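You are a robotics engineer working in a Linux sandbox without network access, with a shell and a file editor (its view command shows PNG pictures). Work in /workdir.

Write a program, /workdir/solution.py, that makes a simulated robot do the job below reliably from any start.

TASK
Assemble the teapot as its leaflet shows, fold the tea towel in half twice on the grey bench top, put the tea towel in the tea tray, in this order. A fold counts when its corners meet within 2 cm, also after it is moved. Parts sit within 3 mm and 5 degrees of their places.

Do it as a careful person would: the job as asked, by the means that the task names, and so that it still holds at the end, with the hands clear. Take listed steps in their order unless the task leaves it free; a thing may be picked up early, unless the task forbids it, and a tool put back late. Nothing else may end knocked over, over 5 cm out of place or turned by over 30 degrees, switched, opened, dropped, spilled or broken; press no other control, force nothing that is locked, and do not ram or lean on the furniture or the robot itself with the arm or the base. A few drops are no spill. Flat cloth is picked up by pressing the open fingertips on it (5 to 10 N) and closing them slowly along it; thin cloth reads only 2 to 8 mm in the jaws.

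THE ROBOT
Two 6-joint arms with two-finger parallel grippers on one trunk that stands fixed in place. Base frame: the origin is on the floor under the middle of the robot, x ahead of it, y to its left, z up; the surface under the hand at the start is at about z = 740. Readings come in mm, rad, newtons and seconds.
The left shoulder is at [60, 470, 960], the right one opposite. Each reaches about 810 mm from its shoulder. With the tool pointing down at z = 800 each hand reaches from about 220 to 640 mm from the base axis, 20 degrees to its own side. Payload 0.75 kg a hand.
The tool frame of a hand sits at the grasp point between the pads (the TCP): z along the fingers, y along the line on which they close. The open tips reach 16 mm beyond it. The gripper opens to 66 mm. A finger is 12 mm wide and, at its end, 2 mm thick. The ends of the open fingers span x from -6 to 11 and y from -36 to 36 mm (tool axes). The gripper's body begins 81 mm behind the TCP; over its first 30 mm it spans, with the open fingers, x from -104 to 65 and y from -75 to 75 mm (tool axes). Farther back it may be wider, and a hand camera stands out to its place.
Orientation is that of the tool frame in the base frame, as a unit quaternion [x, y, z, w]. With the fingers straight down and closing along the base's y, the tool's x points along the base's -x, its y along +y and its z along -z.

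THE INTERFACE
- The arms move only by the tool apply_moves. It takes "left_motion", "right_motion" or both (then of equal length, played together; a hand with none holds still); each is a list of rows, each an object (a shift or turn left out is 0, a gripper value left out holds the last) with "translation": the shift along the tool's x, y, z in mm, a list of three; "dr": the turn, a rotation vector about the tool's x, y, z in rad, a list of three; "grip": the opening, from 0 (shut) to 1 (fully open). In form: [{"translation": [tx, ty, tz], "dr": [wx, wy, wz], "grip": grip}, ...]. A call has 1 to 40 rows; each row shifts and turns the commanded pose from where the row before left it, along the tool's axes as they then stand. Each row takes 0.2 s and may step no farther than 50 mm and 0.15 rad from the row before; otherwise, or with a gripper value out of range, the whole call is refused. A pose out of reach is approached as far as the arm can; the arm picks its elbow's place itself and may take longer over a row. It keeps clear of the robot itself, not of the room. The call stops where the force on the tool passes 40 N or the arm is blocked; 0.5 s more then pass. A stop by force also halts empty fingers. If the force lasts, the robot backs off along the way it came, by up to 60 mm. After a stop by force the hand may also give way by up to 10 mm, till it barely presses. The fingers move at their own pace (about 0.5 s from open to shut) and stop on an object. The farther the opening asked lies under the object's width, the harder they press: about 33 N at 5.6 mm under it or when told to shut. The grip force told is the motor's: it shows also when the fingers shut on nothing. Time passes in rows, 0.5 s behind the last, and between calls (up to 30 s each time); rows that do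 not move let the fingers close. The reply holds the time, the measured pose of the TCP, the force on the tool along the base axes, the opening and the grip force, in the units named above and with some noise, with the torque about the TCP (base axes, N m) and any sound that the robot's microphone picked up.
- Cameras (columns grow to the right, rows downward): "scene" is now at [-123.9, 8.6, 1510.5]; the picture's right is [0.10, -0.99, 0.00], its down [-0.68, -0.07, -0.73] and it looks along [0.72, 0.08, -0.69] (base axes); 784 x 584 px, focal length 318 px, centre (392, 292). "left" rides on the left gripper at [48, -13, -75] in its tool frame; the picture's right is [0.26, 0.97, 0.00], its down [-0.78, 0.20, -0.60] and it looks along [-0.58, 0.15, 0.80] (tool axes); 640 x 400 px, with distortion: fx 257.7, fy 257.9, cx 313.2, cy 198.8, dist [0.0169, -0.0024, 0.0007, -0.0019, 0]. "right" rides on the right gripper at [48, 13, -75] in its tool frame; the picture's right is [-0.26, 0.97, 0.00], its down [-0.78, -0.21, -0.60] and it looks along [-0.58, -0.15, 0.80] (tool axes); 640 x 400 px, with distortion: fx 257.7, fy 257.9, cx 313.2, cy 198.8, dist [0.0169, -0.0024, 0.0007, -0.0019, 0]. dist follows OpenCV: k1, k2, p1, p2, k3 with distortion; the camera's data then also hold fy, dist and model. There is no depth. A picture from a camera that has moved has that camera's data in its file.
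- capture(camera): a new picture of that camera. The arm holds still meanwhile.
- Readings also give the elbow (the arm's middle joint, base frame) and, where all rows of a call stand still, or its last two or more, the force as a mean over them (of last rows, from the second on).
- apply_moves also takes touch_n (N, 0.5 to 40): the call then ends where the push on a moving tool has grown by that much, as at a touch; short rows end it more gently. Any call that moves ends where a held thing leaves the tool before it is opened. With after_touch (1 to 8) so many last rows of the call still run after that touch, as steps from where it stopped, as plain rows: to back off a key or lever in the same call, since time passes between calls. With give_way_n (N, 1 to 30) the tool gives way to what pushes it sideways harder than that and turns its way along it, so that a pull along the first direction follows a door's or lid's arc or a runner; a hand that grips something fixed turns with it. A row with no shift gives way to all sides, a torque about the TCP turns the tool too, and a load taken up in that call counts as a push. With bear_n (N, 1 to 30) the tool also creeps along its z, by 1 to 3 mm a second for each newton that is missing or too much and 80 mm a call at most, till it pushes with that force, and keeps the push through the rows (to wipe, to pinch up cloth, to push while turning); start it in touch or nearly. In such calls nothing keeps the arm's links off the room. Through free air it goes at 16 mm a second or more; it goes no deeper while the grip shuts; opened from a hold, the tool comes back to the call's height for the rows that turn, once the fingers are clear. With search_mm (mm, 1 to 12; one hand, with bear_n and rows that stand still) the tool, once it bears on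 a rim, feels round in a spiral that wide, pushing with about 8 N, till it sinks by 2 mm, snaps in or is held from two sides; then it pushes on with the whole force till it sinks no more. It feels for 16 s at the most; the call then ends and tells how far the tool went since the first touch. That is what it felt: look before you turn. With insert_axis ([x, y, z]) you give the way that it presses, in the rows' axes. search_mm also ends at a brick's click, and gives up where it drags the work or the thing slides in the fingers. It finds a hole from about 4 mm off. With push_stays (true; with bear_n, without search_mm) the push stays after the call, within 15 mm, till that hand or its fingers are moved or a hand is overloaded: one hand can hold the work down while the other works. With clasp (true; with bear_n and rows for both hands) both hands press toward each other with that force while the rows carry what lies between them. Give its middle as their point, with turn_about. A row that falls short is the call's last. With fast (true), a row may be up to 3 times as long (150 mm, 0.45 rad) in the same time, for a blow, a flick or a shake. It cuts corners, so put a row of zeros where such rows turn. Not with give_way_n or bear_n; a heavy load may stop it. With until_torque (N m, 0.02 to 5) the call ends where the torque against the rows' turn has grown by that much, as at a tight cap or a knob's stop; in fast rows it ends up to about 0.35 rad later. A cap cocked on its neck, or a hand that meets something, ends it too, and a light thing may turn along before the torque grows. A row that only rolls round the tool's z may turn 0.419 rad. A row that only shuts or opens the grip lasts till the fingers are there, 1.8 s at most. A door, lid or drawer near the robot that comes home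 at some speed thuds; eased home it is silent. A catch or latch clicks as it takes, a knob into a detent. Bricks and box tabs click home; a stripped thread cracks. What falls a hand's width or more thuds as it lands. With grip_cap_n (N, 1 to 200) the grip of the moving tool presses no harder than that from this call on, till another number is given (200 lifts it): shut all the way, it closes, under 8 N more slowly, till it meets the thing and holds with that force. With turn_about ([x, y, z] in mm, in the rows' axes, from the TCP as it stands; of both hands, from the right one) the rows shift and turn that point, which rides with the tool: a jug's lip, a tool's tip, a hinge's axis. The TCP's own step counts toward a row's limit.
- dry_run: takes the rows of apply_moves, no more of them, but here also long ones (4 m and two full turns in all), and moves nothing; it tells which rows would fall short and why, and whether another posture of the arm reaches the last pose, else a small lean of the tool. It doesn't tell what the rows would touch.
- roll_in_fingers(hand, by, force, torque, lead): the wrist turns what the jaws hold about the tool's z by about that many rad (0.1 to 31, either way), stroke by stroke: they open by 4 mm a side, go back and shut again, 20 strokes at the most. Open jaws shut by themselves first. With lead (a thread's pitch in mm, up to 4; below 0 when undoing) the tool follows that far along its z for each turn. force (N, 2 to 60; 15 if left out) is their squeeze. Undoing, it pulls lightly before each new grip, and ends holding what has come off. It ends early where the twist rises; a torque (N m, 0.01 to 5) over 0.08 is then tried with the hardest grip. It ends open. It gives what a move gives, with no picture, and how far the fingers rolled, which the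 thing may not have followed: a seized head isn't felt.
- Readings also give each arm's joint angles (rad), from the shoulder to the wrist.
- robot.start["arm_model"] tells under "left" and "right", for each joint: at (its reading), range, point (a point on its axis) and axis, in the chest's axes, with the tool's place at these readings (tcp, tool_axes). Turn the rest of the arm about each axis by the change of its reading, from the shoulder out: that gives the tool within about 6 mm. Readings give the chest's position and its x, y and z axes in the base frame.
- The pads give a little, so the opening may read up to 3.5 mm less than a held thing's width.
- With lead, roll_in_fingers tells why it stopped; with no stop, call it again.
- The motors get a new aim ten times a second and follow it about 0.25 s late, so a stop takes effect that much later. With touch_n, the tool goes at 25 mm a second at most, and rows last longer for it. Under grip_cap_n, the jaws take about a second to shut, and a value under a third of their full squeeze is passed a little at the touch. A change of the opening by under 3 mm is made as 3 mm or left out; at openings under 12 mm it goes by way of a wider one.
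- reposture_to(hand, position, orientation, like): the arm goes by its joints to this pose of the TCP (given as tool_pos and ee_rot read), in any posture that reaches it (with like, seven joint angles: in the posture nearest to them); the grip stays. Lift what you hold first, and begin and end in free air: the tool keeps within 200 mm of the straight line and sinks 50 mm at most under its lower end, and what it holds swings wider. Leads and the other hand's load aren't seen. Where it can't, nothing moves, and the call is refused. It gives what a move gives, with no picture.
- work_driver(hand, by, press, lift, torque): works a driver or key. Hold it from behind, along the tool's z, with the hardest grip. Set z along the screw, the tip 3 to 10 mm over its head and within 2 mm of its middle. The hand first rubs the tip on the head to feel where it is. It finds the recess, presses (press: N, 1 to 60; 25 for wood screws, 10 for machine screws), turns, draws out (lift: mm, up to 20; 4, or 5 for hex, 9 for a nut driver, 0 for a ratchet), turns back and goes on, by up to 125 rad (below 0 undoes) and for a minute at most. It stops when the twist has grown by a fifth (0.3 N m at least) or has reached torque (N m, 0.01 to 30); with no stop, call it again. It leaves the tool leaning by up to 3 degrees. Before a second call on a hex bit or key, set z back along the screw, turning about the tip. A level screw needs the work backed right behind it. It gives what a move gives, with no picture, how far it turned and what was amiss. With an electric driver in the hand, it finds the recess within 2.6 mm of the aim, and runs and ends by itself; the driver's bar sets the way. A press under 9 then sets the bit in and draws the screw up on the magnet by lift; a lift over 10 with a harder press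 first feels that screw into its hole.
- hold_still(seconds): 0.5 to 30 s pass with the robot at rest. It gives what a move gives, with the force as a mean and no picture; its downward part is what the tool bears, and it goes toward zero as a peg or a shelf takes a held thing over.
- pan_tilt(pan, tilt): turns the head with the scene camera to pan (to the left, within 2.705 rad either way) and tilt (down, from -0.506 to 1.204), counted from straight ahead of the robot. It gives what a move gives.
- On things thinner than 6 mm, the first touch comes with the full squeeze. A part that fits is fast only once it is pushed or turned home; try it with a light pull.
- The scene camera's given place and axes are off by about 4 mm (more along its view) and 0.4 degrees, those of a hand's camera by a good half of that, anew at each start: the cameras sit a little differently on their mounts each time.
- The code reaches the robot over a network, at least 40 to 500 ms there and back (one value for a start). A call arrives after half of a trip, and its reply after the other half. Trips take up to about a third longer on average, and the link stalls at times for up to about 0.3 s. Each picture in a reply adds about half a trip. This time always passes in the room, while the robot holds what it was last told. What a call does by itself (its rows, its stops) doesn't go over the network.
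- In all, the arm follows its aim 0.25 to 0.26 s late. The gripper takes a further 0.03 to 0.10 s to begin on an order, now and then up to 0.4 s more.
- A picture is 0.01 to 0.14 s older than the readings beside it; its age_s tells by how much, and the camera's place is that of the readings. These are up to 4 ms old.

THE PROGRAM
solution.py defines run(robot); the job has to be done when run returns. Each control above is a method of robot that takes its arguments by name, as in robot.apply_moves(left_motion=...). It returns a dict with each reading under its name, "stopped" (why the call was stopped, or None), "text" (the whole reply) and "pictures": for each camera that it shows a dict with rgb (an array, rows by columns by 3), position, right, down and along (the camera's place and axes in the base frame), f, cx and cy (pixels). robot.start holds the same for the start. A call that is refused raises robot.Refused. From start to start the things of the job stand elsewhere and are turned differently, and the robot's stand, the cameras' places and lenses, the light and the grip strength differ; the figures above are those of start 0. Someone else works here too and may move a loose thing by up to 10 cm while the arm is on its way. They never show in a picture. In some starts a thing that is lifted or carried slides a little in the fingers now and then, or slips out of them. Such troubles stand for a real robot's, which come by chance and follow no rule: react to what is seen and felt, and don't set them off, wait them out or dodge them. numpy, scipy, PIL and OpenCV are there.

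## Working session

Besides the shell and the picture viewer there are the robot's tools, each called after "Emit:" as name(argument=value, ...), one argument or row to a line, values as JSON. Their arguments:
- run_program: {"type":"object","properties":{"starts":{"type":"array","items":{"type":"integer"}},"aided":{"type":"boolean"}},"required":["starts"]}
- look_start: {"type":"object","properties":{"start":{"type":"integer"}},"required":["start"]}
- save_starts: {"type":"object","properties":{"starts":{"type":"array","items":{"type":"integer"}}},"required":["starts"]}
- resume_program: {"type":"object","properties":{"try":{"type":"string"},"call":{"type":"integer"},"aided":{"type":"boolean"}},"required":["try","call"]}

Start 0 reads:
t: 0.0
left_tool_pos: [376.6, 328.7, 1037.7]
left_ee_rot: [0.001, 1.0, 0.003, -0.007]
left_ft_force: [0.0, -0.2, 0.2]
left_moment: [0.01, 0.02, 0.01]
left_gripper_width: 66.0
left_grip_force: 0.0
left_joint angles: [0.419, -0.028, 0.0, 1.681, 0.0, 1.504, 0.417]
left_elbow: [106.8, 449.2, 1262.1]
right_tool_pos: [386.0, -626.4, 992.8]
right_ee_rot: [0.001, 1.0, 0.006, -0.013]
right_ft_force: [0.5, 1.0, -0.7]
right_moment: [0.04, -0.03, 0.02]
right_gripper_width: 66.0
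right_grip_force: 0.0
right_joint angles: [-0.447, 0.051, 0.0, 1.737, 0.0, 1.386, -0.445]
right_elbow: [127.1, -501.9, 1257.2]
chest position: [0.0, 0.1, 960.1]
chest axes: [[1.0, 0.0, 0.0], [0.0, 1.0, 0.0], [0.0, 0.0, 1.0]]
head pan, tilt: [0.103, 0.757]
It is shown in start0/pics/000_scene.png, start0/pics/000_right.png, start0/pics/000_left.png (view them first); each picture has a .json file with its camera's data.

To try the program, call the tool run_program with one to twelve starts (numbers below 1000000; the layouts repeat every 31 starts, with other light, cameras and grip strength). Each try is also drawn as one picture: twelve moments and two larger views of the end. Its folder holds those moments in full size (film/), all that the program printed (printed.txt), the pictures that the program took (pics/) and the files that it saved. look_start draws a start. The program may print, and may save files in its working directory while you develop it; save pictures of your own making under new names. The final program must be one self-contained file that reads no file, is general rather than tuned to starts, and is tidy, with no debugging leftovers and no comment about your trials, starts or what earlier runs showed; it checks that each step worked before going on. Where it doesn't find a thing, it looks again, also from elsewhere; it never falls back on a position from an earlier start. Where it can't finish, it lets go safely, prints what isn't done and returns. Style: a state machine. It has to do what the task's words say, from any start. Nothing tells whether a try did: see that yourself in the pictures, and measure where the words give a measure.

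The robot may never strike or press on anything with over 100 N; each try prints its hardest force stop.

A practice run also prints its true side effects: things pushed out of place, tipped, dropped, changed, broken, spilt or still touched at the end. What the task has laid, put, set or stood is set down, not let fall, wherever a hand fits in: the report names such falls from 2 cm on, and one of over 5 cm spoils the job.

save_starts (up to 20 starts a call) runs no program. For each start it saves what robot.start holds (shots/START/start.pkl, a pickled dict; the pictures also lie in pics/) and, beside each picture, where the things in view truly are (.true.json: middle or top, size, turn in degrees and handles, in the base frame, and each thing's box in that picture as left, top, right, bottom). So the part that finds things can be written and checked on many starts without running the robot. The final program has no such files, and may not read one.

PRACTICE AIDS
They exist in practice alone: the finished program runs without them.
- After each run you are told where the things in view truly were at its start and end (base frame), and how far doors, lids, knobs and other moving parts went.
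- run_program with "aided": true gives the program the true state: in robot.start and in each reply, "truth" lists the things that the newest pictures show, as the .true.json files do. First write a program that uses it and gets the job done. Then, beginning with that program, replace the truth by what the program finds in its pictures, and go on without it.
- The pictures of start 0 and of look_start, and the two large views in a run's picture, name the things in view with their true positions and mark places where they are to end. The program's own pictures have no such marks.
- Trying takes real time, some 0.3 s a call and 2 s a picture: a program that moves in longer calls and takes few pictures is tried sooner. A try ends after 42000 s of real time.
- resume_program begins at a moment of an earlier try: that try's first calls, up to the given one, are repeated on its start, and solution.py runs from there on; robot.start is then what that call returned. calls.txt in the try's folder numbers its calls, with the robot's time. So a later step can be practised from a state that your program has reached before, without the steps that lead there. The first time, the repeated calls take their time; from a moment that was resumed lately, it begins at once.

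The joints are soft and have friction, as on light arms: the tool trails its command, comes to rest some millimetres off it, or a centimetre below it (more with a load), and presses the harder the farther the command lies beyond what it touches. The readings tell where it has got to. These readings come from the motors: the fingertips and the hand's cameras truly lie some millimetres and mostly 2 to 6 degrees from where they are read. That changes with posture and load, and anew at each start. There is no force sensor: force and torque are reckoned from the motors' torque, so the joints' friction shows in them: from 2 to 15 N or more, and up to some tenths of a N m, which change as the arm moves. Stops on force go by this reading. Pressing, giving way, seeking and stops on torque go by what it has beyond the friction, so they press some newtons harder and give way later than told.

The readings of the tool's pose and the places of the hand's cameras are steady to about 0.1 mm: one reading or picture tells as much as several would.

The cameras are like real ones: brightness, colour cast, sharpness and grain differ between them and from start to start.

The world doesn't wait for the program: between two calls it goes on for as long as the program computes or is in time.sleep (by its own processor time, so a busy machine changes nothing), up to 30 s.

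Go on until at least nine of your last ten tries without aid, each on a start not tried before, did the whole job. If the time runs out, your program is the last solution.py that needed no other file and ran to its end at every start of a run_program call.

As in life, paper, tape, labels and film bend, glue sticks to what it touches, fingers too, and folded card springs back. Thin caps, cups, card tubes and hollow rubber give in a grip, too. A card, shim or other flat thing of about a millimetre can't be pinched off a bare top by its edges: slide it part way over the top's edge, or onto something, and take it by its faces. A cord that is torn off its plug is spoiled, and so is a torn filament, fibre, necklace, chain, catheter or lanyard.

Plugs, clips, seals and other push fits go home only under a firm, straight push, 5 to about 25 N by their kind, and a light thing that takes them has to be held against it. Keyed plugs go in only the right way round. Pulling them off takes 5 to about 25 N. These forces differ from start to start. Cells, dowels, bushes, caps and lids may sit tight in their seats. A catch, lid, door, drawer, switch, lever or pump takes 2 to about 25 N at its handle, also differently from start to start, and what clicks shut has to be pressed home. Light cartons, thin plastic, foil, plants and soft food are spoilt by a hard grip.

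```bash
cd /workdir; ls -laR . | head -50; cat start0/pics/*.json; nproc; free -g; python3 -c "import cv2, numpy, scipy; print(cv2.__version__, numpy.__version__, scipy.__version__)"
```

```text
.:
total 16
drwxr-xr-x  4 agent agent 4096 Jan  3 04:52 .
drwxr-xr-x 22 root  root  4096 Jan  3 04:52 ..
drwxr-xr-x  2 agent agent 4096 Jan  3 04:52 pics
drwxr-xr-x  3 agent agent 4096 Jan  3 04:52 start0

./pics:
total 8
drwxr-xr-x 2 agent agent 4096 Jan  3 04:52 .
drwxr-xr-x 4 agent agent 4096 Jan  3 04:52 ..

./start0:
total 12
drwxr-xr-x 3 agent agent 4096 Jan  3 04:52 .
drwxr-xr-x 4 agent agent 4096 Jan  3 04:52 ..
drwxr-xr-x 2 agent agent 4096 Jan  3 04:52 pics

./start0/pics:
total 1184
drwxr-xr-x 2 agent agent   4096 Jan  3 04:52 .
drwxr-xr-x 3 agent agent   4096 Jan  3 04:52 ..
-rw-r--r-- 1 agent agent    274 Jan  1  1970 000_left.json
-rw-r--r-- 1 agent agent 371274 Jan  1  1970 000_left.png
-rw-r--r-- 1 agent agent    276 Jan  1  1970 000_right.json
-rw-r--r-- 1 agent agent 263558 Jan  1  1970 000_right.png
-rw-r--r-- 1 agent agent    195 Jan  1  1970 000_scene.json
-rw-r--r-- 1 agent agent 552221 Jan  1  1970 000_scene.png
{"position": [330.2, 315.8, 1114.3], "right": [-0.2543, 0.9671, 0.0092], "down": [0.7844, 0.2008, 0.587], "along": [0.5658, 0.1564, -0.8095], "f": 257.7, "cx": 313.2, "cy": 198.8, "fy": 257.9, "dist": [0.0169, -0.0024, 0.0007, -0.0019, 0], "model": "radial", "age_s": 0.035}{"position": [339.2, -614.5, 1068.9], "right": [0.2578, 0.9662, 0.0051], "down": [0.7912, -0.2142, 0.5727], "along": [0.5544, -0.1436, -0.8197], "f": 257.7, "cx": 313.2, "cy": 198.8, "fy": 257.9, "dist": [0.0169, -0.0024, 0.0007, -0.0019, 0], "model": "radial", "age_s": 0.05}{"position": [-123.9, 8.6, 1510.5], "right": [0.1036, -0.9946, 0.0], "down": [-0.6835, -0.0712, -0.7265],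 "along": [0.7226, 0.0753, -0.6872], "f": 317.9, "cx": 392.0, "cy": 292.0, "age_s": 0.032}2
               total        used        free      shared  buff/cache   available
Mem:               3           0           3           0           0           3
Swap:              0           0           0
4.12.0 2.3.5 1.16.1
```

View /workdir/start0/pics/000_scene.png

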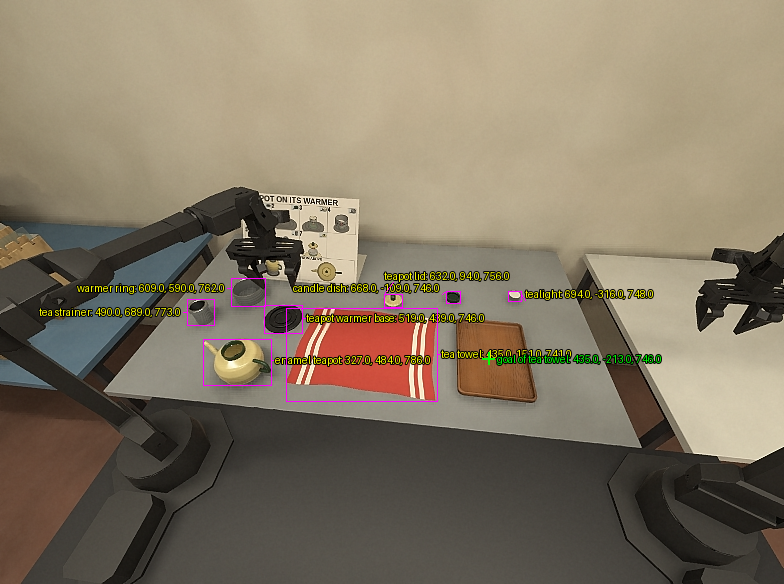

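View /workdir/start0/pics/000_right.png

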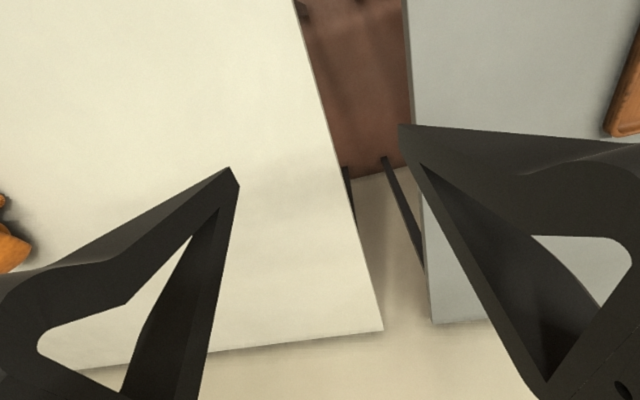

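View /workdir/start0/pics/000_left.png

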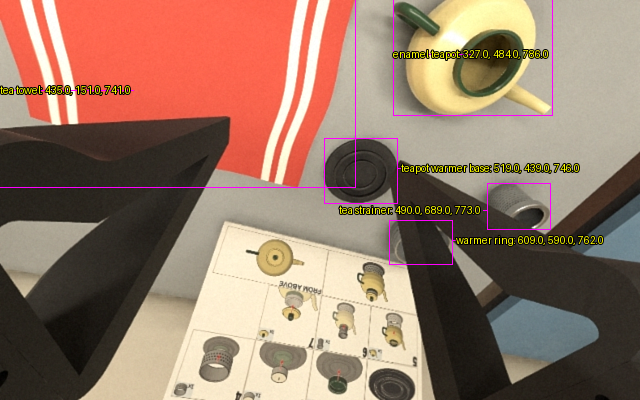

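Emit:
save_starts(
  starts=[0,1,2,3,4,5,6,7,8,9,10,11,12,13,14,15,16,17,18,19],
)

```text
shots/0: start.pkl, pics/000_scene.true.json, pics/000_right.true.json, pics/000_left.true.json
shots/1: start.pkl, pics/000_scene.true.json, pics/000_right.true.json, pics/000_left.true.json
shots/2: start.pkl, pics/000_scene.true.json, pics/000_right.true.json, pics/000_left.true.json
shots/3: start.pkl, pics/000_scene.true.json, pics/000_right.true.json, pics/000_left.true.json
shots/4: start.pkl, pics/000_scene.true.json, pics/000_right.true.json, pics/000_left.true.json
shots/5: start.pkl, pics/000_scene.true.json, pics/000_right.true.json, pics/000_left.true.json
shots/6: start.pkl, pics/000_scene.true.json, pics/000_right.true.json, pics/000_left.true.json
shots/7: start.pkl, pics/000_scene.true.json, pics/000_right.true.json, pics/000_left.true.json
shots/8: start.pkl, pics/000_scene.true.json, pics/000_right.true.json, pics/000_left.true.json
shots/9: start.pkl, pics/000_scene.true.json, pics/000_right.true.json, pics/000_left.true.json
shots/10: start.pkl, pics/000_scene.true.json, pics/000_right.true.json, pics/000_left.true.json
shots/11: start.pkl, pics/000_scene.true.json, pics/000_right.true.json, pics/000_left.true.json
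shots/12: start.pkl, pics/000_scene.true.json, pics/000_right.true.json, pics/000_left.true.json
shots/13: start.pkl, pics/000_scene.true.json, pics/000_right.true.json, pics/000_left.true.json
shots/14: start.pkl, pics/000_scene.true.json, pics/000_right.true.json, pics/000_left.true.json
shots/15: start.pkl, pics/000_scene.true.json, pics/000_right.true.json, pics/000_left.true.json
shots/16: start.pkl, pics/000_scene.true.json, pics/000_right.true.json, pics/000_left.true.json
shots/17: start.pkl, pics/000_scene.true.json, pics/000_right.true.json, pics/000_left.true.json
shots/18: start.pkl, pics/000_scene.true.json, pics/000_right.true.json, pics/000_left.true.json
shots/19: start.pkl, pics/000_scene.true.json, pics/000_right.true.json, pics/000_left.true.json
```

Emit:
look_start(
  start=1,
)

```text
t: 0.0
left_tool_pos: [345.2, 349.0, 1039.4]
left_ee_rot: [0.001, 1.0, 0.002, -0.007]
left_ft_force: [-0.5, 0.4, -0.2]
left_moment: [0.0, -0.01, -0.01]
left_gripper_width: 66.1
left_grip_force: 0.1
left_joint angles: [0.401, -0.15, 0.0, 1.81, 0.0, 1.497, 0.398]
left_elbow: [72.9, 465.0, 1266.1]
right_tool_pos: [387.1, -627.7, 1043.2]
right_ee_rot: [0.001, 1.0, 0.007, -0.012]
right_ft_force: [-1.0, 0.4, 0.1]
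right_moment: [0.01, -0.02, -0.04]
right_gripper_width: 66.1
right_grip_force: 0.1
right_joint angles: [-0.45, 0.031, 0.0, 1.588, 0.0, 1.55, -0.449]
right_elbow: [122.0, -500.0, 1258.0]
chest position: [0.1, 0.0, 960.1]
chest axes: [[1.0, 0.0, 0.0], [0.0, 1.0, 0.0], [0.0, 0.0, 1.0]]
head pan, tilt: [0.042, 0.78]
pictures: runs/002_start1/pics/000_scene.png, runs/002_start1/pics/000_right.png, runs/002_start1/pics/000_left.png
```

```bash
cd /workdir; cat shots/0/pics/000_scene.true.json; echo; ls -R shots/0; python3 -c "
import pickle
d=pickle.load(open('shots/0/start.pkl','rb'))
for k,v in d.items():
    if k=='pictures':
        for c,p in v.items():
            print(c,{a:(b if a!='rgb' else b.shape) for a,b in p.items()})
    else: print(k,':',v)
"
```

```text
{"time_s": 0.0, "things": [{"name": "teapot warmer base", "centre": [519.0, 439.0, 746.0], "size": [120.0, 120.0, 13.0], "yaw": -9.0, "tilt": 0, "foot_top_z": [740.0, 753.0], "box": [264, 305, 302, 333]}, {"name": "candle dish", "centre": [668.0, -109.0, 746.0], "size": [48.0, 48.0, 13.0], "yaw": -111.0, "tilt": 0, "foot_top_z": [740.0, 753.0], "box": [446, 291, 460, 303]}, {"name": "tealight", "centre": [694.0, -316.0, 748.0], "size": [38.0, 38.0, 16.0], "yaw": 129.0, "tilt": 0, "foot_top_z": [740.0, 756.0], "box": [508, 291, 521, 301]}, {"name": "warmer ring", "centre": [609.0, 590.0, 762.0], "size": [98.0, 98.0, 45.0], "yaw": -161.0, "tilt": 0, "foot_top_z": [740.0, 785.0], "box": [231, 278, 265, 306]}, {"name": "enamel teapot", "centre": [327.0, 484.0, 786.0], "size": [203.0, 122.0, 92.0], "yaw": -103.0, "tilt": 0, "foot_top_z": [740.0, 832.0], "box": [203, 339, 271, 385]}, {"name": "tea strainer", "centre": [490.0, 689.0, 773.0], "size": [58.0, 58.0, 67.0], "yaw": -99.0, "tilt": 0, "foot_top_z": [740.0,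 807.0], "box": [187, 299, 214, 325]}, {"name": "teapot lid", "centre": [632.0, 94.0, 756.0], "size": [60.0, 60.0, 32.0], "yaw": 110.0, "tilt": 0, "foot_top_z": [740.0, 772.0], "box": [384, 294, 402, 307]}, {"name": "tea towel", "centre": [435.0, 151.0, 741.0], "corners": [[577.0, 347.0, 741.0], [295.0, 349.0, 744.0], [286.0, -54.0, 742.0], [568.0, -56.0, 741.0]], "top_z": 744.0, "own_corners": [[286.0, -54.0, 742.0], [568.0, -56.0, 741.0], [577.0, 347.0, 741.0], [295.0, 349.0, 744.0]], "lies_open": 1.0, "box": [286, 308, 437, 401]}, {"name": "grey bench top", "top": [600.0, 150.0, 740.0], "size": [1340.0, 740.0], "yaw": -90.0}, {"name": "tray", "top": [435.0, -213.0, 746.0], "size": [188.0, 248.0], "yaw": -91.0}]}
shots/0:
pics
start.pkl

shots/0/pics:
000_left.json
000_left.png
000_left.true.json
000_right.json
000_right.png
000_right.true.json
000_scene.json
000_scene.png
000_scene.true.json
stopped : None
text : t: 0.0
left_tool_pos: [376.6, 328.7, 1037.7]
left_ee_rot: [0.001, 1.0, 0.003, -0.007]
left_ft_force: [0.0, -0.2, 0.2]
left_moment: [0.01, 0.02, 0.01]
left_gripper_width: 66.0
left_grip_force: 0.0
left_joint angles: [0.419, -0.028, 0.0, 1.681, 0.0, 1.504, 0.417]
left_elbow: [106.8, 449.2, 1262.1]
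right_tool_pos: [386.0, -626.4, 992.8]
right_ee_rot: [0.001, 1.0, 0.006, -0.013]
right_ft_force: [0.5, 1.0, -0.7]
right_moment: [0.04, -0.03, 0.02]
right_gripper_width: 66.0
right_grip_force: 0.0
right_joint angles: [-0.447, 0.051, 0.0, 1.737, 0.0, 1.386, -0.445]
right_elbow: [127.1, -501.9, 1257.2]
chest position: [0.0, 0.1, 960.1]
chest axes: [[1.0, 0.0, 0.0], [0.0, 1.0, 0.0], [0.0, 0.0, 1.0]]
head pan, tilt: [0.103, 0.757]
t : 0.0
left_tool_pos : [376.6, 328.7, 1037.7]
left_ee_rot : [0.001, 1.0, 0.003, -0.007]
left_ft_force : [0.0, -0.2, 0.2]
left_moment : [0.01, 0.02, 0.01]
left_gripper_width : 66.0
left_grip_force : 0.0
left_joint angles : [0.419, -0.028, 0.0, 1.681, 0.0, 1.504, 0.417]
left_elbow : [106.8, 449.2, 1262.1]
right_tool_pos : [386.0, -626.4, 992.8]
right_ee_rot : [0.001, 1.0, 0.006, -0.013]
right_ft_force : [0.5, 1.0, -0.7]
right_moment : [0.04, -0.03, 0.02]
right_gripper_width : 66.0
right_grip_force : 0.0
right_joint angles : [-0.447, 0.051, 0.0, 1.737, 0.0, 1.386, -0.445]
right_elbow : [127.1, -501.9, 1257.2]
chest position : [0.0, 0.1, 960.1]
chest axes : [[1.0, 0.0, 0.0], [0.0, 1.0, 0.0], [0.0, 0.0, 1.0]]
head pan, tilt : [0.103, 0.757]
scene {'position': array([-123.9,    8.6, 1510.5]), 'right': array([ 0.1036, -0.9946,  0.    ]), 'down': array([-0.6835, -0.0712, -0.7265]), 'along': array([ 0.7226,  0.0753, -0.6872]), 'f': 317.9, 'cx': 392.0, 'cy': 292.0, 'age_s': 0.032, 'rgb': (584, 784, 3)}
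right {'position': array([ 339.2, -614.5, 1068.9]), 'right': array([0.2578, 0.9662, 0.0051]), 'down': array([ 0.7912, -0.2142,  0.5727]), 'along': array([ 0.5544, -0.1436, -0.8197]), 'f': 257.7, 'cx': 313.2, 'cy': 198.8, 'fy': 257.9, 'dist': array([ 0.0169, -0.0024,  0.0007, -0.0019,  0.    ]), 'model': 'radial', 'age_s': 0.05, 'rgb': (400, 640, 3)}
left {'position': array([ 330.2,  315.8, 1114.3]), 'right': array([-0.2543,  0.9671,  0.0092]), 'down': array([0.7844, 0.2008, 0.587 ]), 'along': array([ 0.5658,  0.1564, -0.8095]), 'f': 257.7, 'cx': 313.2, 'cy': 198.8, 'fy': 257.9, 'dist': array([ 0.0169, -0.0024,  0.0007, -0.0019,  0.    ]), 'model': 'radial', 'age_s': 0.035, 'rgb': (400, 640, 3)}
arm_model : {'left': {'at': [0.41958, -0.02862, 0.0, 1.68075, 0.00035, 1.50535, 0.41696], 'range': [[-3.05433, 3.05433], [-1.81514, 1.22173], [0.0, 0.0], [0.03491, 3.10669], [-3.05433, 3.05433], [-1.8326, 2.19911], [-3.05433, 3.05433]], 'point': [[60.0, 470.0, -48.0], [60.0, 470.0, 0.0], [60.0, 470.0, 0.0], [106.5, 449.3, 301.6], [288.6, 368.0, 285.3], [379.6, 327.4, 277.2], [378.1, 328.1, 172.5]], 'axis': [[0.0, 0.0, -1.0], [0.4074, 0.9133, 0.0], [0.0, 0.0, 0.0], [0.4074, 0.9133, 0.0], [-0.9102, 0.406, 0.0812], [0.4074, 0.9133, -0.0004], [0.0146, -0.0061, 0.9999]], 'slides': [False, False, False, False, False, False, False], 'tcp': [376.7, 328.7, 77.5], 'tool_axes': [[-0.9999, 0.0017, 0.0138], [0.0018, 1.0, 0.0061], [-0.0138, 0.0061, -0.9999]]}, 'right': {'at': [-0.44698, 0.05079, 0.0, 1.73608, -0.00035, 1.38544, -0.44558], 'range': [[-3.05433, 3.05433], [-1.81514, 1.22173], [0.0, 0.0], [0.03491, 3.10669], [-3.05433, 3.05433], [-1.8326, 2.19911], [-3.05433, 3.05433]], 'point': [[60.0, -470.0, -48.1], [60.0, -470.0, 0.0], [60.0, -470.0, 0.0], [127.3, -502.3, 296.6], [303.5, -586.7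, 253.7], [391.6, -629.0, 232.3], [388.7, -627.6, 127.6]], 'axis': [[0.0, 0.0, 1.0], [0.4323, 0.9017, 0.0], [0.0, 0.0, 0.0], [0.4323, 0.9017, 0.0], [0.8808, -0.4222, -0.2144], [0.4322, 0.9018, -0.0003], [-0.0277, 0.013, -0.9995]], 'slides': [False, False, False, False, False, False, False], 'tcp': [386.1, -626.4, 32.6], 'tool_axes': [[-0.9996, 0.0019, 0.027], [0.0023, 0.9999, 0.0129], [-0.0269, 0.013, -0.9996]]}}
```

Emit:
save_starts(
  starts=[20,21,22,23,24,25,26,27,28,29,30,31,32,33,34,35,36,37,38,39],
)

```text
shots/20: start.pkl, pics/000_scene.true.json, pics/000_right.true.json, pics/000_left.true.json
shots/21: start.pkl, pics/000_scene.true.json, pics/000_right.true.json, pics/000_left.true.json
shots/22: start.pkl, pics/000_scene.true.json, pics/000_right.true.json, pics/000_left.true.json
shots/23: start.pkl, pics/000_scene.true.json, pics/000_right.true.json, pics/000_left.true.json
shots/24: start.pkl, pics/000_scene.true.json, pics/000_right.true.json, pics/000_left.true.json
shots/25: start.pkl, pics/000_scene.true.json, pics/000_right.true.json, pics/000_left.true.json
shots/26: start.pkl, pics/000_scene.true.json, pics/000_right.true.json, pics/000_left.true.json
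shots/27: start.pkl, pics/000_scene.true.json, pics/000_right.true.json, pics/000_left.true.json
shots/28: start.pkl, pics/000_scene.true.json, pics/000_right.true.json, pics/000_left.true.json
shots/29: start.pkl, pics/000_scene.true.json, pics/000_right.true.json, pics/000_left.true.json
shots/30: start.pkl, pics/000_scene.true.json, pics/000_right.true.json, pics/000_left.true.json
shots/31: start.pkl, pics/000_scene.true.json, pics/000_right.true.json, pics/000_left.true.json
shots/32: start.pkl, pics/000_scene.true.json, pics/000_right.true.json, pics/000_left.true.json
shots/33: start.pkl, pics/000_scene.true.json, pics/000_right.true.json, pics/000_left.true.json
shots/34: start.pkl, pics/000_scene.true.json, pics/000_right.true.json, pics/000_left.true.json
shots/35: start.pkl, pics/000_scene.true.json, pics/000_right.true.json, pics/000_left.true.json
shots/36: start.pkl, pics/000_scene.true.json, pics/000_right.true.json, pics/000_left.true.json
shots/37: start.pkl, pics/000_scene.true.json, pics/000_right.true.json, pics/000_left.true.json
shots/38: start.pkl, pics/000_scene.true.json, pics/000_right.true.json, pics/000_left.true.json
shots/39: start.pkl, pics/000_scene.true.json, pics/000_right.true.json, pics/000_left.true.json
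```

View /workdir/runs/002_start1/pics/000_scene.png

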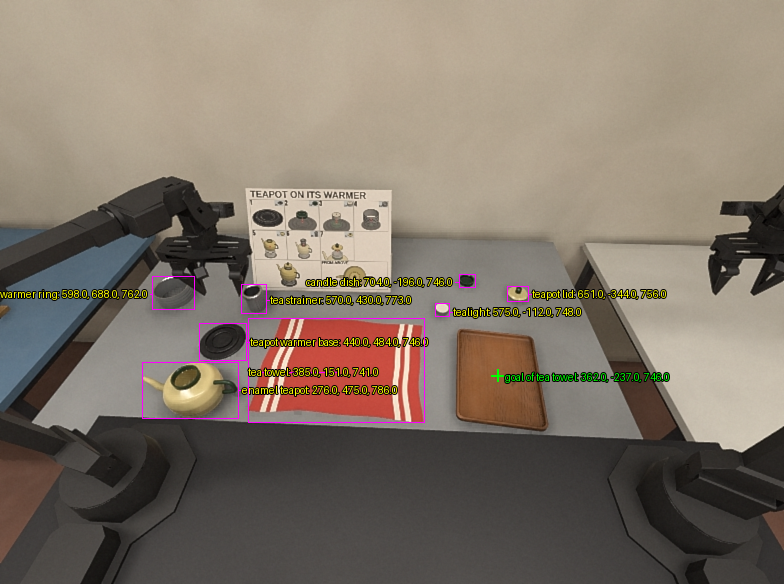

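```bash
cd /workdir; cat > tab.py <<'E'
import json,pickle
for s in range(40):
    d=json.load(open(f'shots/{s}/pics/000_scene.true.json'))
    o=[]
    for t in d['things']:
        c=t.get('centre',t.get('top'))
        n=t['name'].split()[-1]
        o.append(f"{n}:{c[0]:.0f},{c[1]:.0f}"+(f"/{t['yaw']:.0f}" if n in('teapot','tray','top') else '')+(f" z{c[2]:.0f}" if n=='top' else ''))
    print(s,' '.join(o))
import collections
S=collections.defaultdict(set)
for s in range(40):
    d=json.load(open(f'shots/{s}/pics/000_scene.true.json'))
    for t in d['things']:
        if 'size' in t: S[t['name']].add(tuple(t['size']))
        else: print(s,t['own_corners'],t['top_z'])
print(S)
E
python3 tab.py
python3 -c "
import cv2,numpy as np,pickle
for k in range(4):
    ims=[]
    for s in range(k*8,k*8+8):
        d=pickle.load(open(f'shots/{s}/start.pkl','rb'))
        im=d['pictures']['scene']['rgb'][160:460,60:700,::-1].copy()
        im=cv2.resize(im,None,fx=1.4,fy=1.4,interpolation=cv2.INTER_CUBIC)
        cv2.putText(im,str(s),(10,25),0,0.8,(0,0,255),2)
        ims.append(im)
    cv2.imwrite(f'pics/m{k}.png',np.vstack([np.hstack(ims[i*2:i*2+2]) for i in range(4)]))
"
```

```text
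0 base:519,439 dish:668,-109 tealight:694,-316 ring:609,590 teapot:327,484/-103 strainer:490,689 lid:632,94 towel:435,151 top:600,150/-90 z740 tray:435,-213/-91
1 base:440,484 dish:704,-196 tealight:575,-112 ring:598,688 teapot:276,475/-88 strainer:570,430 lid:651,-344 towel:385,151 top:550,150/-90 z740 tray:362,-237/-95
2 base:484,341 dish:630,104 tealight:766,-421 ring:597,519 teapot:317,376/-82 strainer:444,470 lid:704,-249 towel:386,44 top:600,50/-90 z740 tray:397,-298/-93
3 base:469,262 dish:584,-47 tealight:566,-428 ring:552,451 teapot:294,294/-110 strainer:593,237 lid:448,-572 towel:402,-69 top:550,-50/-90 z740 tray:339,-379/-92 tray:339,-379/-92
4 base:432,190 dish:567,-164 tealight:715,-225 ring:574,328 teapot:272,297/-99 strainer:425,456 lid:606,-516 towel:353,-102 top:550,-100/-90 z740 tray:334,-459/-93 tray:334,-459/-93
5 base:507,274 dish:695,-496 tealight:613,-166 ring:595,458 teapot:345,362/-90 strainer:468,505 lid:573,-337 towel:407,-5 top:600,0/-90 z740 tray:373,-316/-91
6 base:426,329 dish:567,147 tealight:711,-345 ring:479,557 teapot:267,407/-97 strainer:553,311 lid:692,-156 towel:364,69 top:550,50/-90 z740 tray:354,-297/-93 leaflet:756,219
7 base:484,335 dish:445,-450 tealight:609,-202 ring:635,481 teapot:305,406/-93 strainer:662,213 lid:753,-336 towel:455,48 top:600,50/-90 z740 tray:382,-279/-81 tray:382,-279/-81
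8 base:431,325 dish:668,-172 tealight:679,-254 ring:532,453 teapot:277,340/-82 strainer:586,260 lid:600,-397 towel:342,-10 top:550,0/-90 z740 tray:371,-353/-88 tray:371,-353/-88
9 base:526,275 dish:643,-465 tealight:607,-210 ring:685,412 teapot:358,295/-101 strainer:504,442 lid:631,-320 towel:413,-59 top:600,-50/-90 z740 tray:384,-427/-96 tray:384,-427/-96
10 base:452,294 dish:612,-87 tealight:538,-407 ring:435,462 teapot:288,416/-89 strainer:619,282 lid:548,-303 towel:367,10 top:550,0/-90 z740 tray:322,-326/-90 tray:322,-326/-90 leaflet:786,200
11 base:525,490 dish:544,-56 tealight:623,127 ring:615,712 teapot:253,528/76 strainer:481,635 lid:471,-335 towel:385,201 top:550,200/-90 z740 tray:335,-148/-92 tray:335,-148/-92 leaflet:779,401
12 base:492,349 dish:615,22 tealight:616,-94 ring:566,573 teapot:322,425/-91 strainer:452,526 lid:664,-460 towel:435,51 top:600,50/-90 z740 tray:375,-272/-87 tray:375,-272/-87 leaflet:772,332
13 base:535,355 dish:581,-249 tealight:619,-162 ring:643,562 teapot:351,380/-74 strainer:453,603 lid:585,-343 towel:399,53 top:600,50/-90 z740 tray:391,-301/-93 tray:391,-301/-93
14 base:594,262 dish:656,-136 tealight:759,-390 ring:571,498 teapot:326,302/-80 strainer:425,519 lid:640,-254 towel:435,-49 top:600,-50/-90 z740 tray:421,-378/-91 tray:421,-378/-91
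15 base:439,345 dish:554,-118 tealight:561,-231 ring:544,502 teapot:257,368/-88 strainer:397,517 lid:634,-397 towel:385,51 top:550,50/-90 z740 tray:341,-276/-84 tray:341,-276/-84
16 base:522,301 dish:621,-113 tealight:668,-352 ring:605,514 teapot:309,396/-87 strainer:479,461 lid:595,-461 towel:391,-21 top:550,0/-90 z740 tray:334,-352/-98 tray:334,-352/-98
17 base:611,353 dish:737,-279 tealight:647,-98 ring:574,534 teapot:326,433/-85 strainer:461,518 lid:647,-495 towel:435,51 top:600,50/-90 z740 tray:390,-284/-84
18 base:506,309 dish:389,-526 tealight:650,-307 ring:496,531 teapot:316,357/-101 strainer:355,525 lid:723,-214 towel:351,12 top:550,0/-90 z740 tray:369,-339/-94
19 base:499,242 dish:614,-101 tealight:628,-295 ring:637,284 teapot:319,336/-93 strainer:518,369 lid:753,-448 towel:435,-49 top:600,-50/-90 z740 tray:410,-398/-109 tray:410,-398/-109
20 base:485,288 dish:571,-536 tealight:604,-372 ring:521,502 teapot:333,326/-85 strainer:612,244 lid:664,-139 towel:402,4 top:600,0/-90 z740 tray:380,-347/-90 tray:380,-347/-90
21 base:476,445 dish:668,-205 tealight:607,69 ring:620,483 teapot:326,463/-91 strainer:552,617 lid:630,-96 towel:398,168 top:600,150/-90 z740 tray:391,-238/-76 tray:391,-238/-76
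22 base:526,269 dish:667,-383 tealight:656,-231 ring:554,408 teapot:317,357/-99 strainer:546,564 lid:736,-273 towel:363,-2 top:550,0/-90 z740 tray:403,-397/-78 tray:403,-397/-78
23 base:424,310 dish:582,-335 tealight:579,-70 ring:584,316 teapot:259,318/-95 strainer:342,544 lid:635,-236 towel:356,18 top:550,0/-90 z740 tray:362,-394/-91 tray:362,-394/-91
24 base:490,394 dish:584,-283 tealight:612,-493 ring:630,374 teapot:312,407/-95 strainer:490,527 lid:699,-323 towel:446,35 top:600,50/-90 z740 tray:401,-334/-90
25 base:428,413 dish:589,-254 tealight:590,-155 ring:579,463 teapot:278,435/-85 strainer:454,564 lid:713,-420 towel:439,104 top:550,100/-90 z740 tray:373,-267/-100 leaflet:766,300
26 base:481,402 dish:590,186 tealight:634,-148 ring:527,613 teapot:292,439/-77 strainer:408,647 lid:692,-271 towel:374,108 top:550,100/-90 z740 tray:354,-288/-81 tray:354,-288/-81 leaflet:779,213
27 base:485,259 dish:695,-423 tealight:621,-415 ring:618,305 teapot:316,340/-85 strainer:460,461 lid:722,-278 towel:448,-65 top:600,-50/-90 z740 tray:420,-364/-88 tray:420,-364/-88
28 base:443,390 dish:600,-28 tealight:597,-396 ring:582,421 teapot:293,477/-86 strainer:531,545 lid:699,-269 towel:399,96 top:550,100/-90 z740 tray:334,-227/-81 tray:334,-227/-81
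29 base:494,287 dish:578,-11 tealight:564,-514 ring:549,498 teapot:268,342/77 strainer:413,457 lid:755,-283 towel:371,-23 top:550,0/-90 z740 tray:349,-365/-96 tray:349,-365/-96
30 base:454,319 dish:654,-127 tealight:581,-126 ring:670,485 teapot:272,334/-100 strainer:598,353 lid:711,-458 towel:360,8 top:550,0/-90 z740 tray:389,-402/-87 tray:389,-402/-87
31 base:519,439 dish:668,-109 tealight:694,-316 ring:609,590 teapot:327,484/-103 strainer:490,689 lid:632,94 towel:435,151 top:600,150/-90 z740 tray:435,-213/-91 tray:435,-213/-91
32 base:440,484 dish:704,-196 tealight:575,-112 ring:598,688 teapot:276,475/-88 strainer:570,430 lid:651,-344 towel:385,151 top:550,150/-90 z740 tray:362,-237/-95
33 base:484,341 dish:630,104 tealight:766,-421 ring:597,519 teapot:317,376/-82 strainer:444,470 lid:704,-249 towel:386,44 top:600,50/-90 z740 tray:397,-298/-93
34 base:469,262 dish:584,-47 tealight:566,-428 ring:552,451 teapot:294,294/-110 strainer:593,237 lid:448,-572 towel:402,-69 top:550,-50/-90 z740 tray:339,-379/-92 tray:339,-379/-92
35 base:432,190 dish:567,-164 tealight:715,-225 ring:574,328 teapot:272,297/-99 strainer:425,456 lid:606,-516 towel:353,-102 top:550,-100/-90 z740 tray:334,-459/-93 tray:334,-459/-93
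36 base:507,274 dish:695,-496 tealight:613,-166 ring:595,458 teapot:345,362/-90 strainer:468,505 lid:573,-337 towel:407,-5 top:600,0/-90 z740 tray:373,-316/-91 leaflet:761,112
37 base:426,329 dish:567,147 tealight:711,-345 ring:479,557 teapot:267,407/-97 strainer:553,311 lid:692,-156 towel:364,69 top:550,50/-90 z740 tray:354,-297/-93 leaflet:756,219
38 base:484,335 dish:445,-450 tealight:609,-202 ring:635,481 teapot:305,406/-93 strainer:662,213 lid:753,-336 towel:455,48 top:600,50/-90 z740 tray:382,-279/-81
39 base:431,325 dish:668,-172 tealight:679,-254 ring:532,453 teapot:277,340/-82 strainer:586,260 lid:600,-397 towel:342,-10 top:550,0/-90 z740 tray:371,-353/-88 tray:371,-353/-88
0 [[286.0, -54.0, 742.0], [568.0, -56.0, 741.0], [577.0, 347.0, 741.0], [295.0, 349.0, 744.0]] 744.0
1 [[236.0, -54.0, 742.0], [518.0, -56.0, 741.0], [527.0, 347.0, 741.0], [245.0, 349.0, 744.0]] 744.0
2 [[237.0, -160.0, 741.0], [518.0, -163.0, 741.0], [528.0, 239.0, 741.0], [247.0, 242.0, 744.0]] 744.0
3 [[241.0, -263.0, 741.0], [521.0, -284.0, 741.0], [556.0, 117.0, 741.0], [276.0, 137.0, 743.0]] 743.0
4 [[182.0, -288.0, 741.0], [462.0, -322.0, 741.0], [516.0, 77.0, 741.0], [237.0, 110.0, 744.0]] 744.0
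5 [[271.0, -213.0, 753.0], [550.0, -204.0, 741.0], [538.0, 197.0, 741.0], [257.0, 185.0, 743.0]] 753.0
6 [[209.0, -131.0, 741.0], [490.0, -142.0, 741.0], [512.0, 260.0, 741.0], [231.0, 271.0, 744.0]] 744.0
7 [[335.0, -174.0, 741.0], [614.0, -139.0, 741.0], [569.0, 261.0, 741.0], [291.0, 226.0, 744.0]] 744.0
8 [[184.0, -207.0, 741.0], [465.0, -223.0, 741.0], [493.0, 179.0, 741.0], [212.0, 194.0, 744.0]] 744.0
9 [[260.0, -260.0, 741.0], [541.0, -269.0, 741.0], [559.0, 133.0, 741.0], [278.0, 142.0, 744.0]] 744.0
10 [[225.0, -199.0, 741.0], [506.0, -192.0, 741.0], [503.0, 210.0, 741.0], [221.0, 203.0, 744.0]] 744.0
11 [[236.0, -4.0, 742.0], [518.0, -6.0, 741.0], [527.0, 397.0, 741.0], [245.0, 399.0, 744.0]] 744.0
12 [[286.0, -154.0, 742.0], [568.0, -156.0, 741.0], [577.0, 247.0, 741.0], [295.0, 249.0, 744.0]] 744.0
13 [[265.0, -161.0, 741.0], [545.0, -144.0, 741.0], [527.0, 258.0, 741.0], [246.0, 241.0, 743.0]] 743.0
14 [[286.0, -254.0, 742.0], [568.0, -256.0, 741.0], [577.0, 147.0, 741.0], [295.0, 149.0, 744.0]] 744.0
15 [[236.0, -154.0, 742.0], [518.0, -156.0, 741.0], [527.0, 247.0, 741.0], [245.0, 249.0, 744.0]] 744.0
16 [[244.0, -226.0, 741.0], [525.0, -227.0, 741.0], [531.0, 175.0, 741.0], [250.0, 176.0, 743.0]] 743.0
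17 [[286.0, -154.0, 742.0], [568.0, -156.0, 741.0], [577.0, 247.0, 741.0], [295.0, 249.0, 744.0]] 744.0
18 [[204.0, -194.0, 741.0], [486.0, -194.0, 741.0], [491.0, 208.0, 741.0], [210.0, 209.0, 744.0]] 744.0
19 [[286.0, -254.0, 742.0], [568.0, -256.0, 741.0], [577.0, 147.0, 741.0], [295.0, 149.0, 744.0]] 744.0
20 [[284.0, -219.0, 742.0], [563.0, -182.0, 741.0], [514.0, 218.0, 741.0], [236.0, 180.0, 743.0]] 743.0
21 [[251.0, -37.0, 741.0], [532.0, -38.0, 741.0], [538.0, 364.0, 741.0], [257.0, 365.0, 744.0]] 744.0
22 [[222.0, -211.0, 741.0], [503.0, -204.0, 741.0], [498.0, 199.0, 741.0], [217.0, 191.0, 744.0]] 744.0
23 [[211.0, -189.0, 741.0], [492.0, -186.0, 741.0], [494.0, 216.0, 741.0], [213.0, 213.0, 743.0]] 743.0
24 [[297.0, -169.0, 741.0], [578.0, -172.0, 741.0], [588.0, 230.0, 741.0], [307.0, 233.0, 744.0]] 744.0
25 [[289.0, -99.0, 741.0], [570.0, -104.0, 741.0], [582.0, 299.0, 741.0], [301.0, 303.0, 743.0]] 743.0
26 [[218.0, -91.0, 741.0], [499.0, -103.0, 741.0], [523.0, 298.0, 741.0], [242.0, 311.0, 744.0]] 744.0
27 [[300.0, -268.0, 748.0], [579.0, -265.0, 760.0], [590.0, 130.0, 741.0], [309.0, 132.0, 743.0]] 760.0
28 [[251.0, -108.0, 741.0], [532.0, -111.0, 741.0], [541.0, 291.0, 741.0], [260.0, 294.0, 744.0]] 744.0
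29 [[225.0, -229.0, 741.0], [506.0, -228.0, 741.0], [511.0, 173.0, 741.0], [230.0, 173.0, 744.0]] 744.0
30 [[218.0, -201.0, 741.0], [499.0, -194.0, 741.0], [496.0, 208.0, 741.0], [214.0, 201.0, 744.0]] 744.0
31 [[286.0, -54.0, 742.0], [568.0, -56.0, 741.0], [577.0, 347.0, 741.0], [295.0, 349.0, 744.0]] 744.0
32 [[236.0, -54.0, 742.0], [518.0, -56.0, 741.0], [527.0, 347.0, 741.0], [245.0, 349.0, 744.0]] 744.0
33 [[237.0, -160.0, 741.0], [518.0, -163.0, 741.0], [528.0, 239.0, 741.0], [247.0, 242.0, 744.0]] 744.0
34 [[241.0, -263.0, 741.0], [521.0, -284.0, 741.0], [556.0, 117.0, 741.0], [276.0, 137.0, 743.0]] 743.0
35 [[182.0, -288.0, 741.0], [462.0, -322.0, 741.0], [516.0, 77.0, 741.0], [237.0, 110.0, 744.0]] 744.0
36 [[271.0, -213.0, 753.0], [550.0, -204.0, 741.0], [538.0, 197.0, 741.0], [257.0, 185.0, 743.0]] 753.0
37 [[209.0, -131.0, 741.0], [490.0, -142.0, 741.0], [512.0, 260.0, 741.0], [231.0, 271.0, 744.0]] 744.0
38 [[335.0, -174.0, 741.0], [614.0, -139.0, 741.0], [569.0, 261.0, 741.0], [291.0, 226.0, 744.0]] 744.0
39 [[184.0, -207.0, 741.0], [465.0, -223.0, 741.0], [493.0, 179.0, 741.0], [212.0, 194.0, 744.0]] 744.0
defaultdict(<class 'set'>, {'teapot warmer base': {(120.0, 120.0, 13.0)}, 'candle dish': {(48.0, 48.0, 13.0)}, 'tealight': {(38.0, 38.0, 16.0)}, 'warmer ring': {(98.0, 98.0, 45.0)}, 'enamel teapot': {(203.0, 122.0, 92.0)}, 'tea strainer': {(58.0, 58.0, 67.0)}, 'teapot lid': {(60.0, 60.0, 32.0)}, 'grey bench top': {(1340.0, 740.0)}, 'tray': {(188.0, 248.0)}, 'tea tray': {(200.0, 260.0, 18.0)}, 'teapot leaflet': {(420.0, 193.0, 265.0)}})
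```

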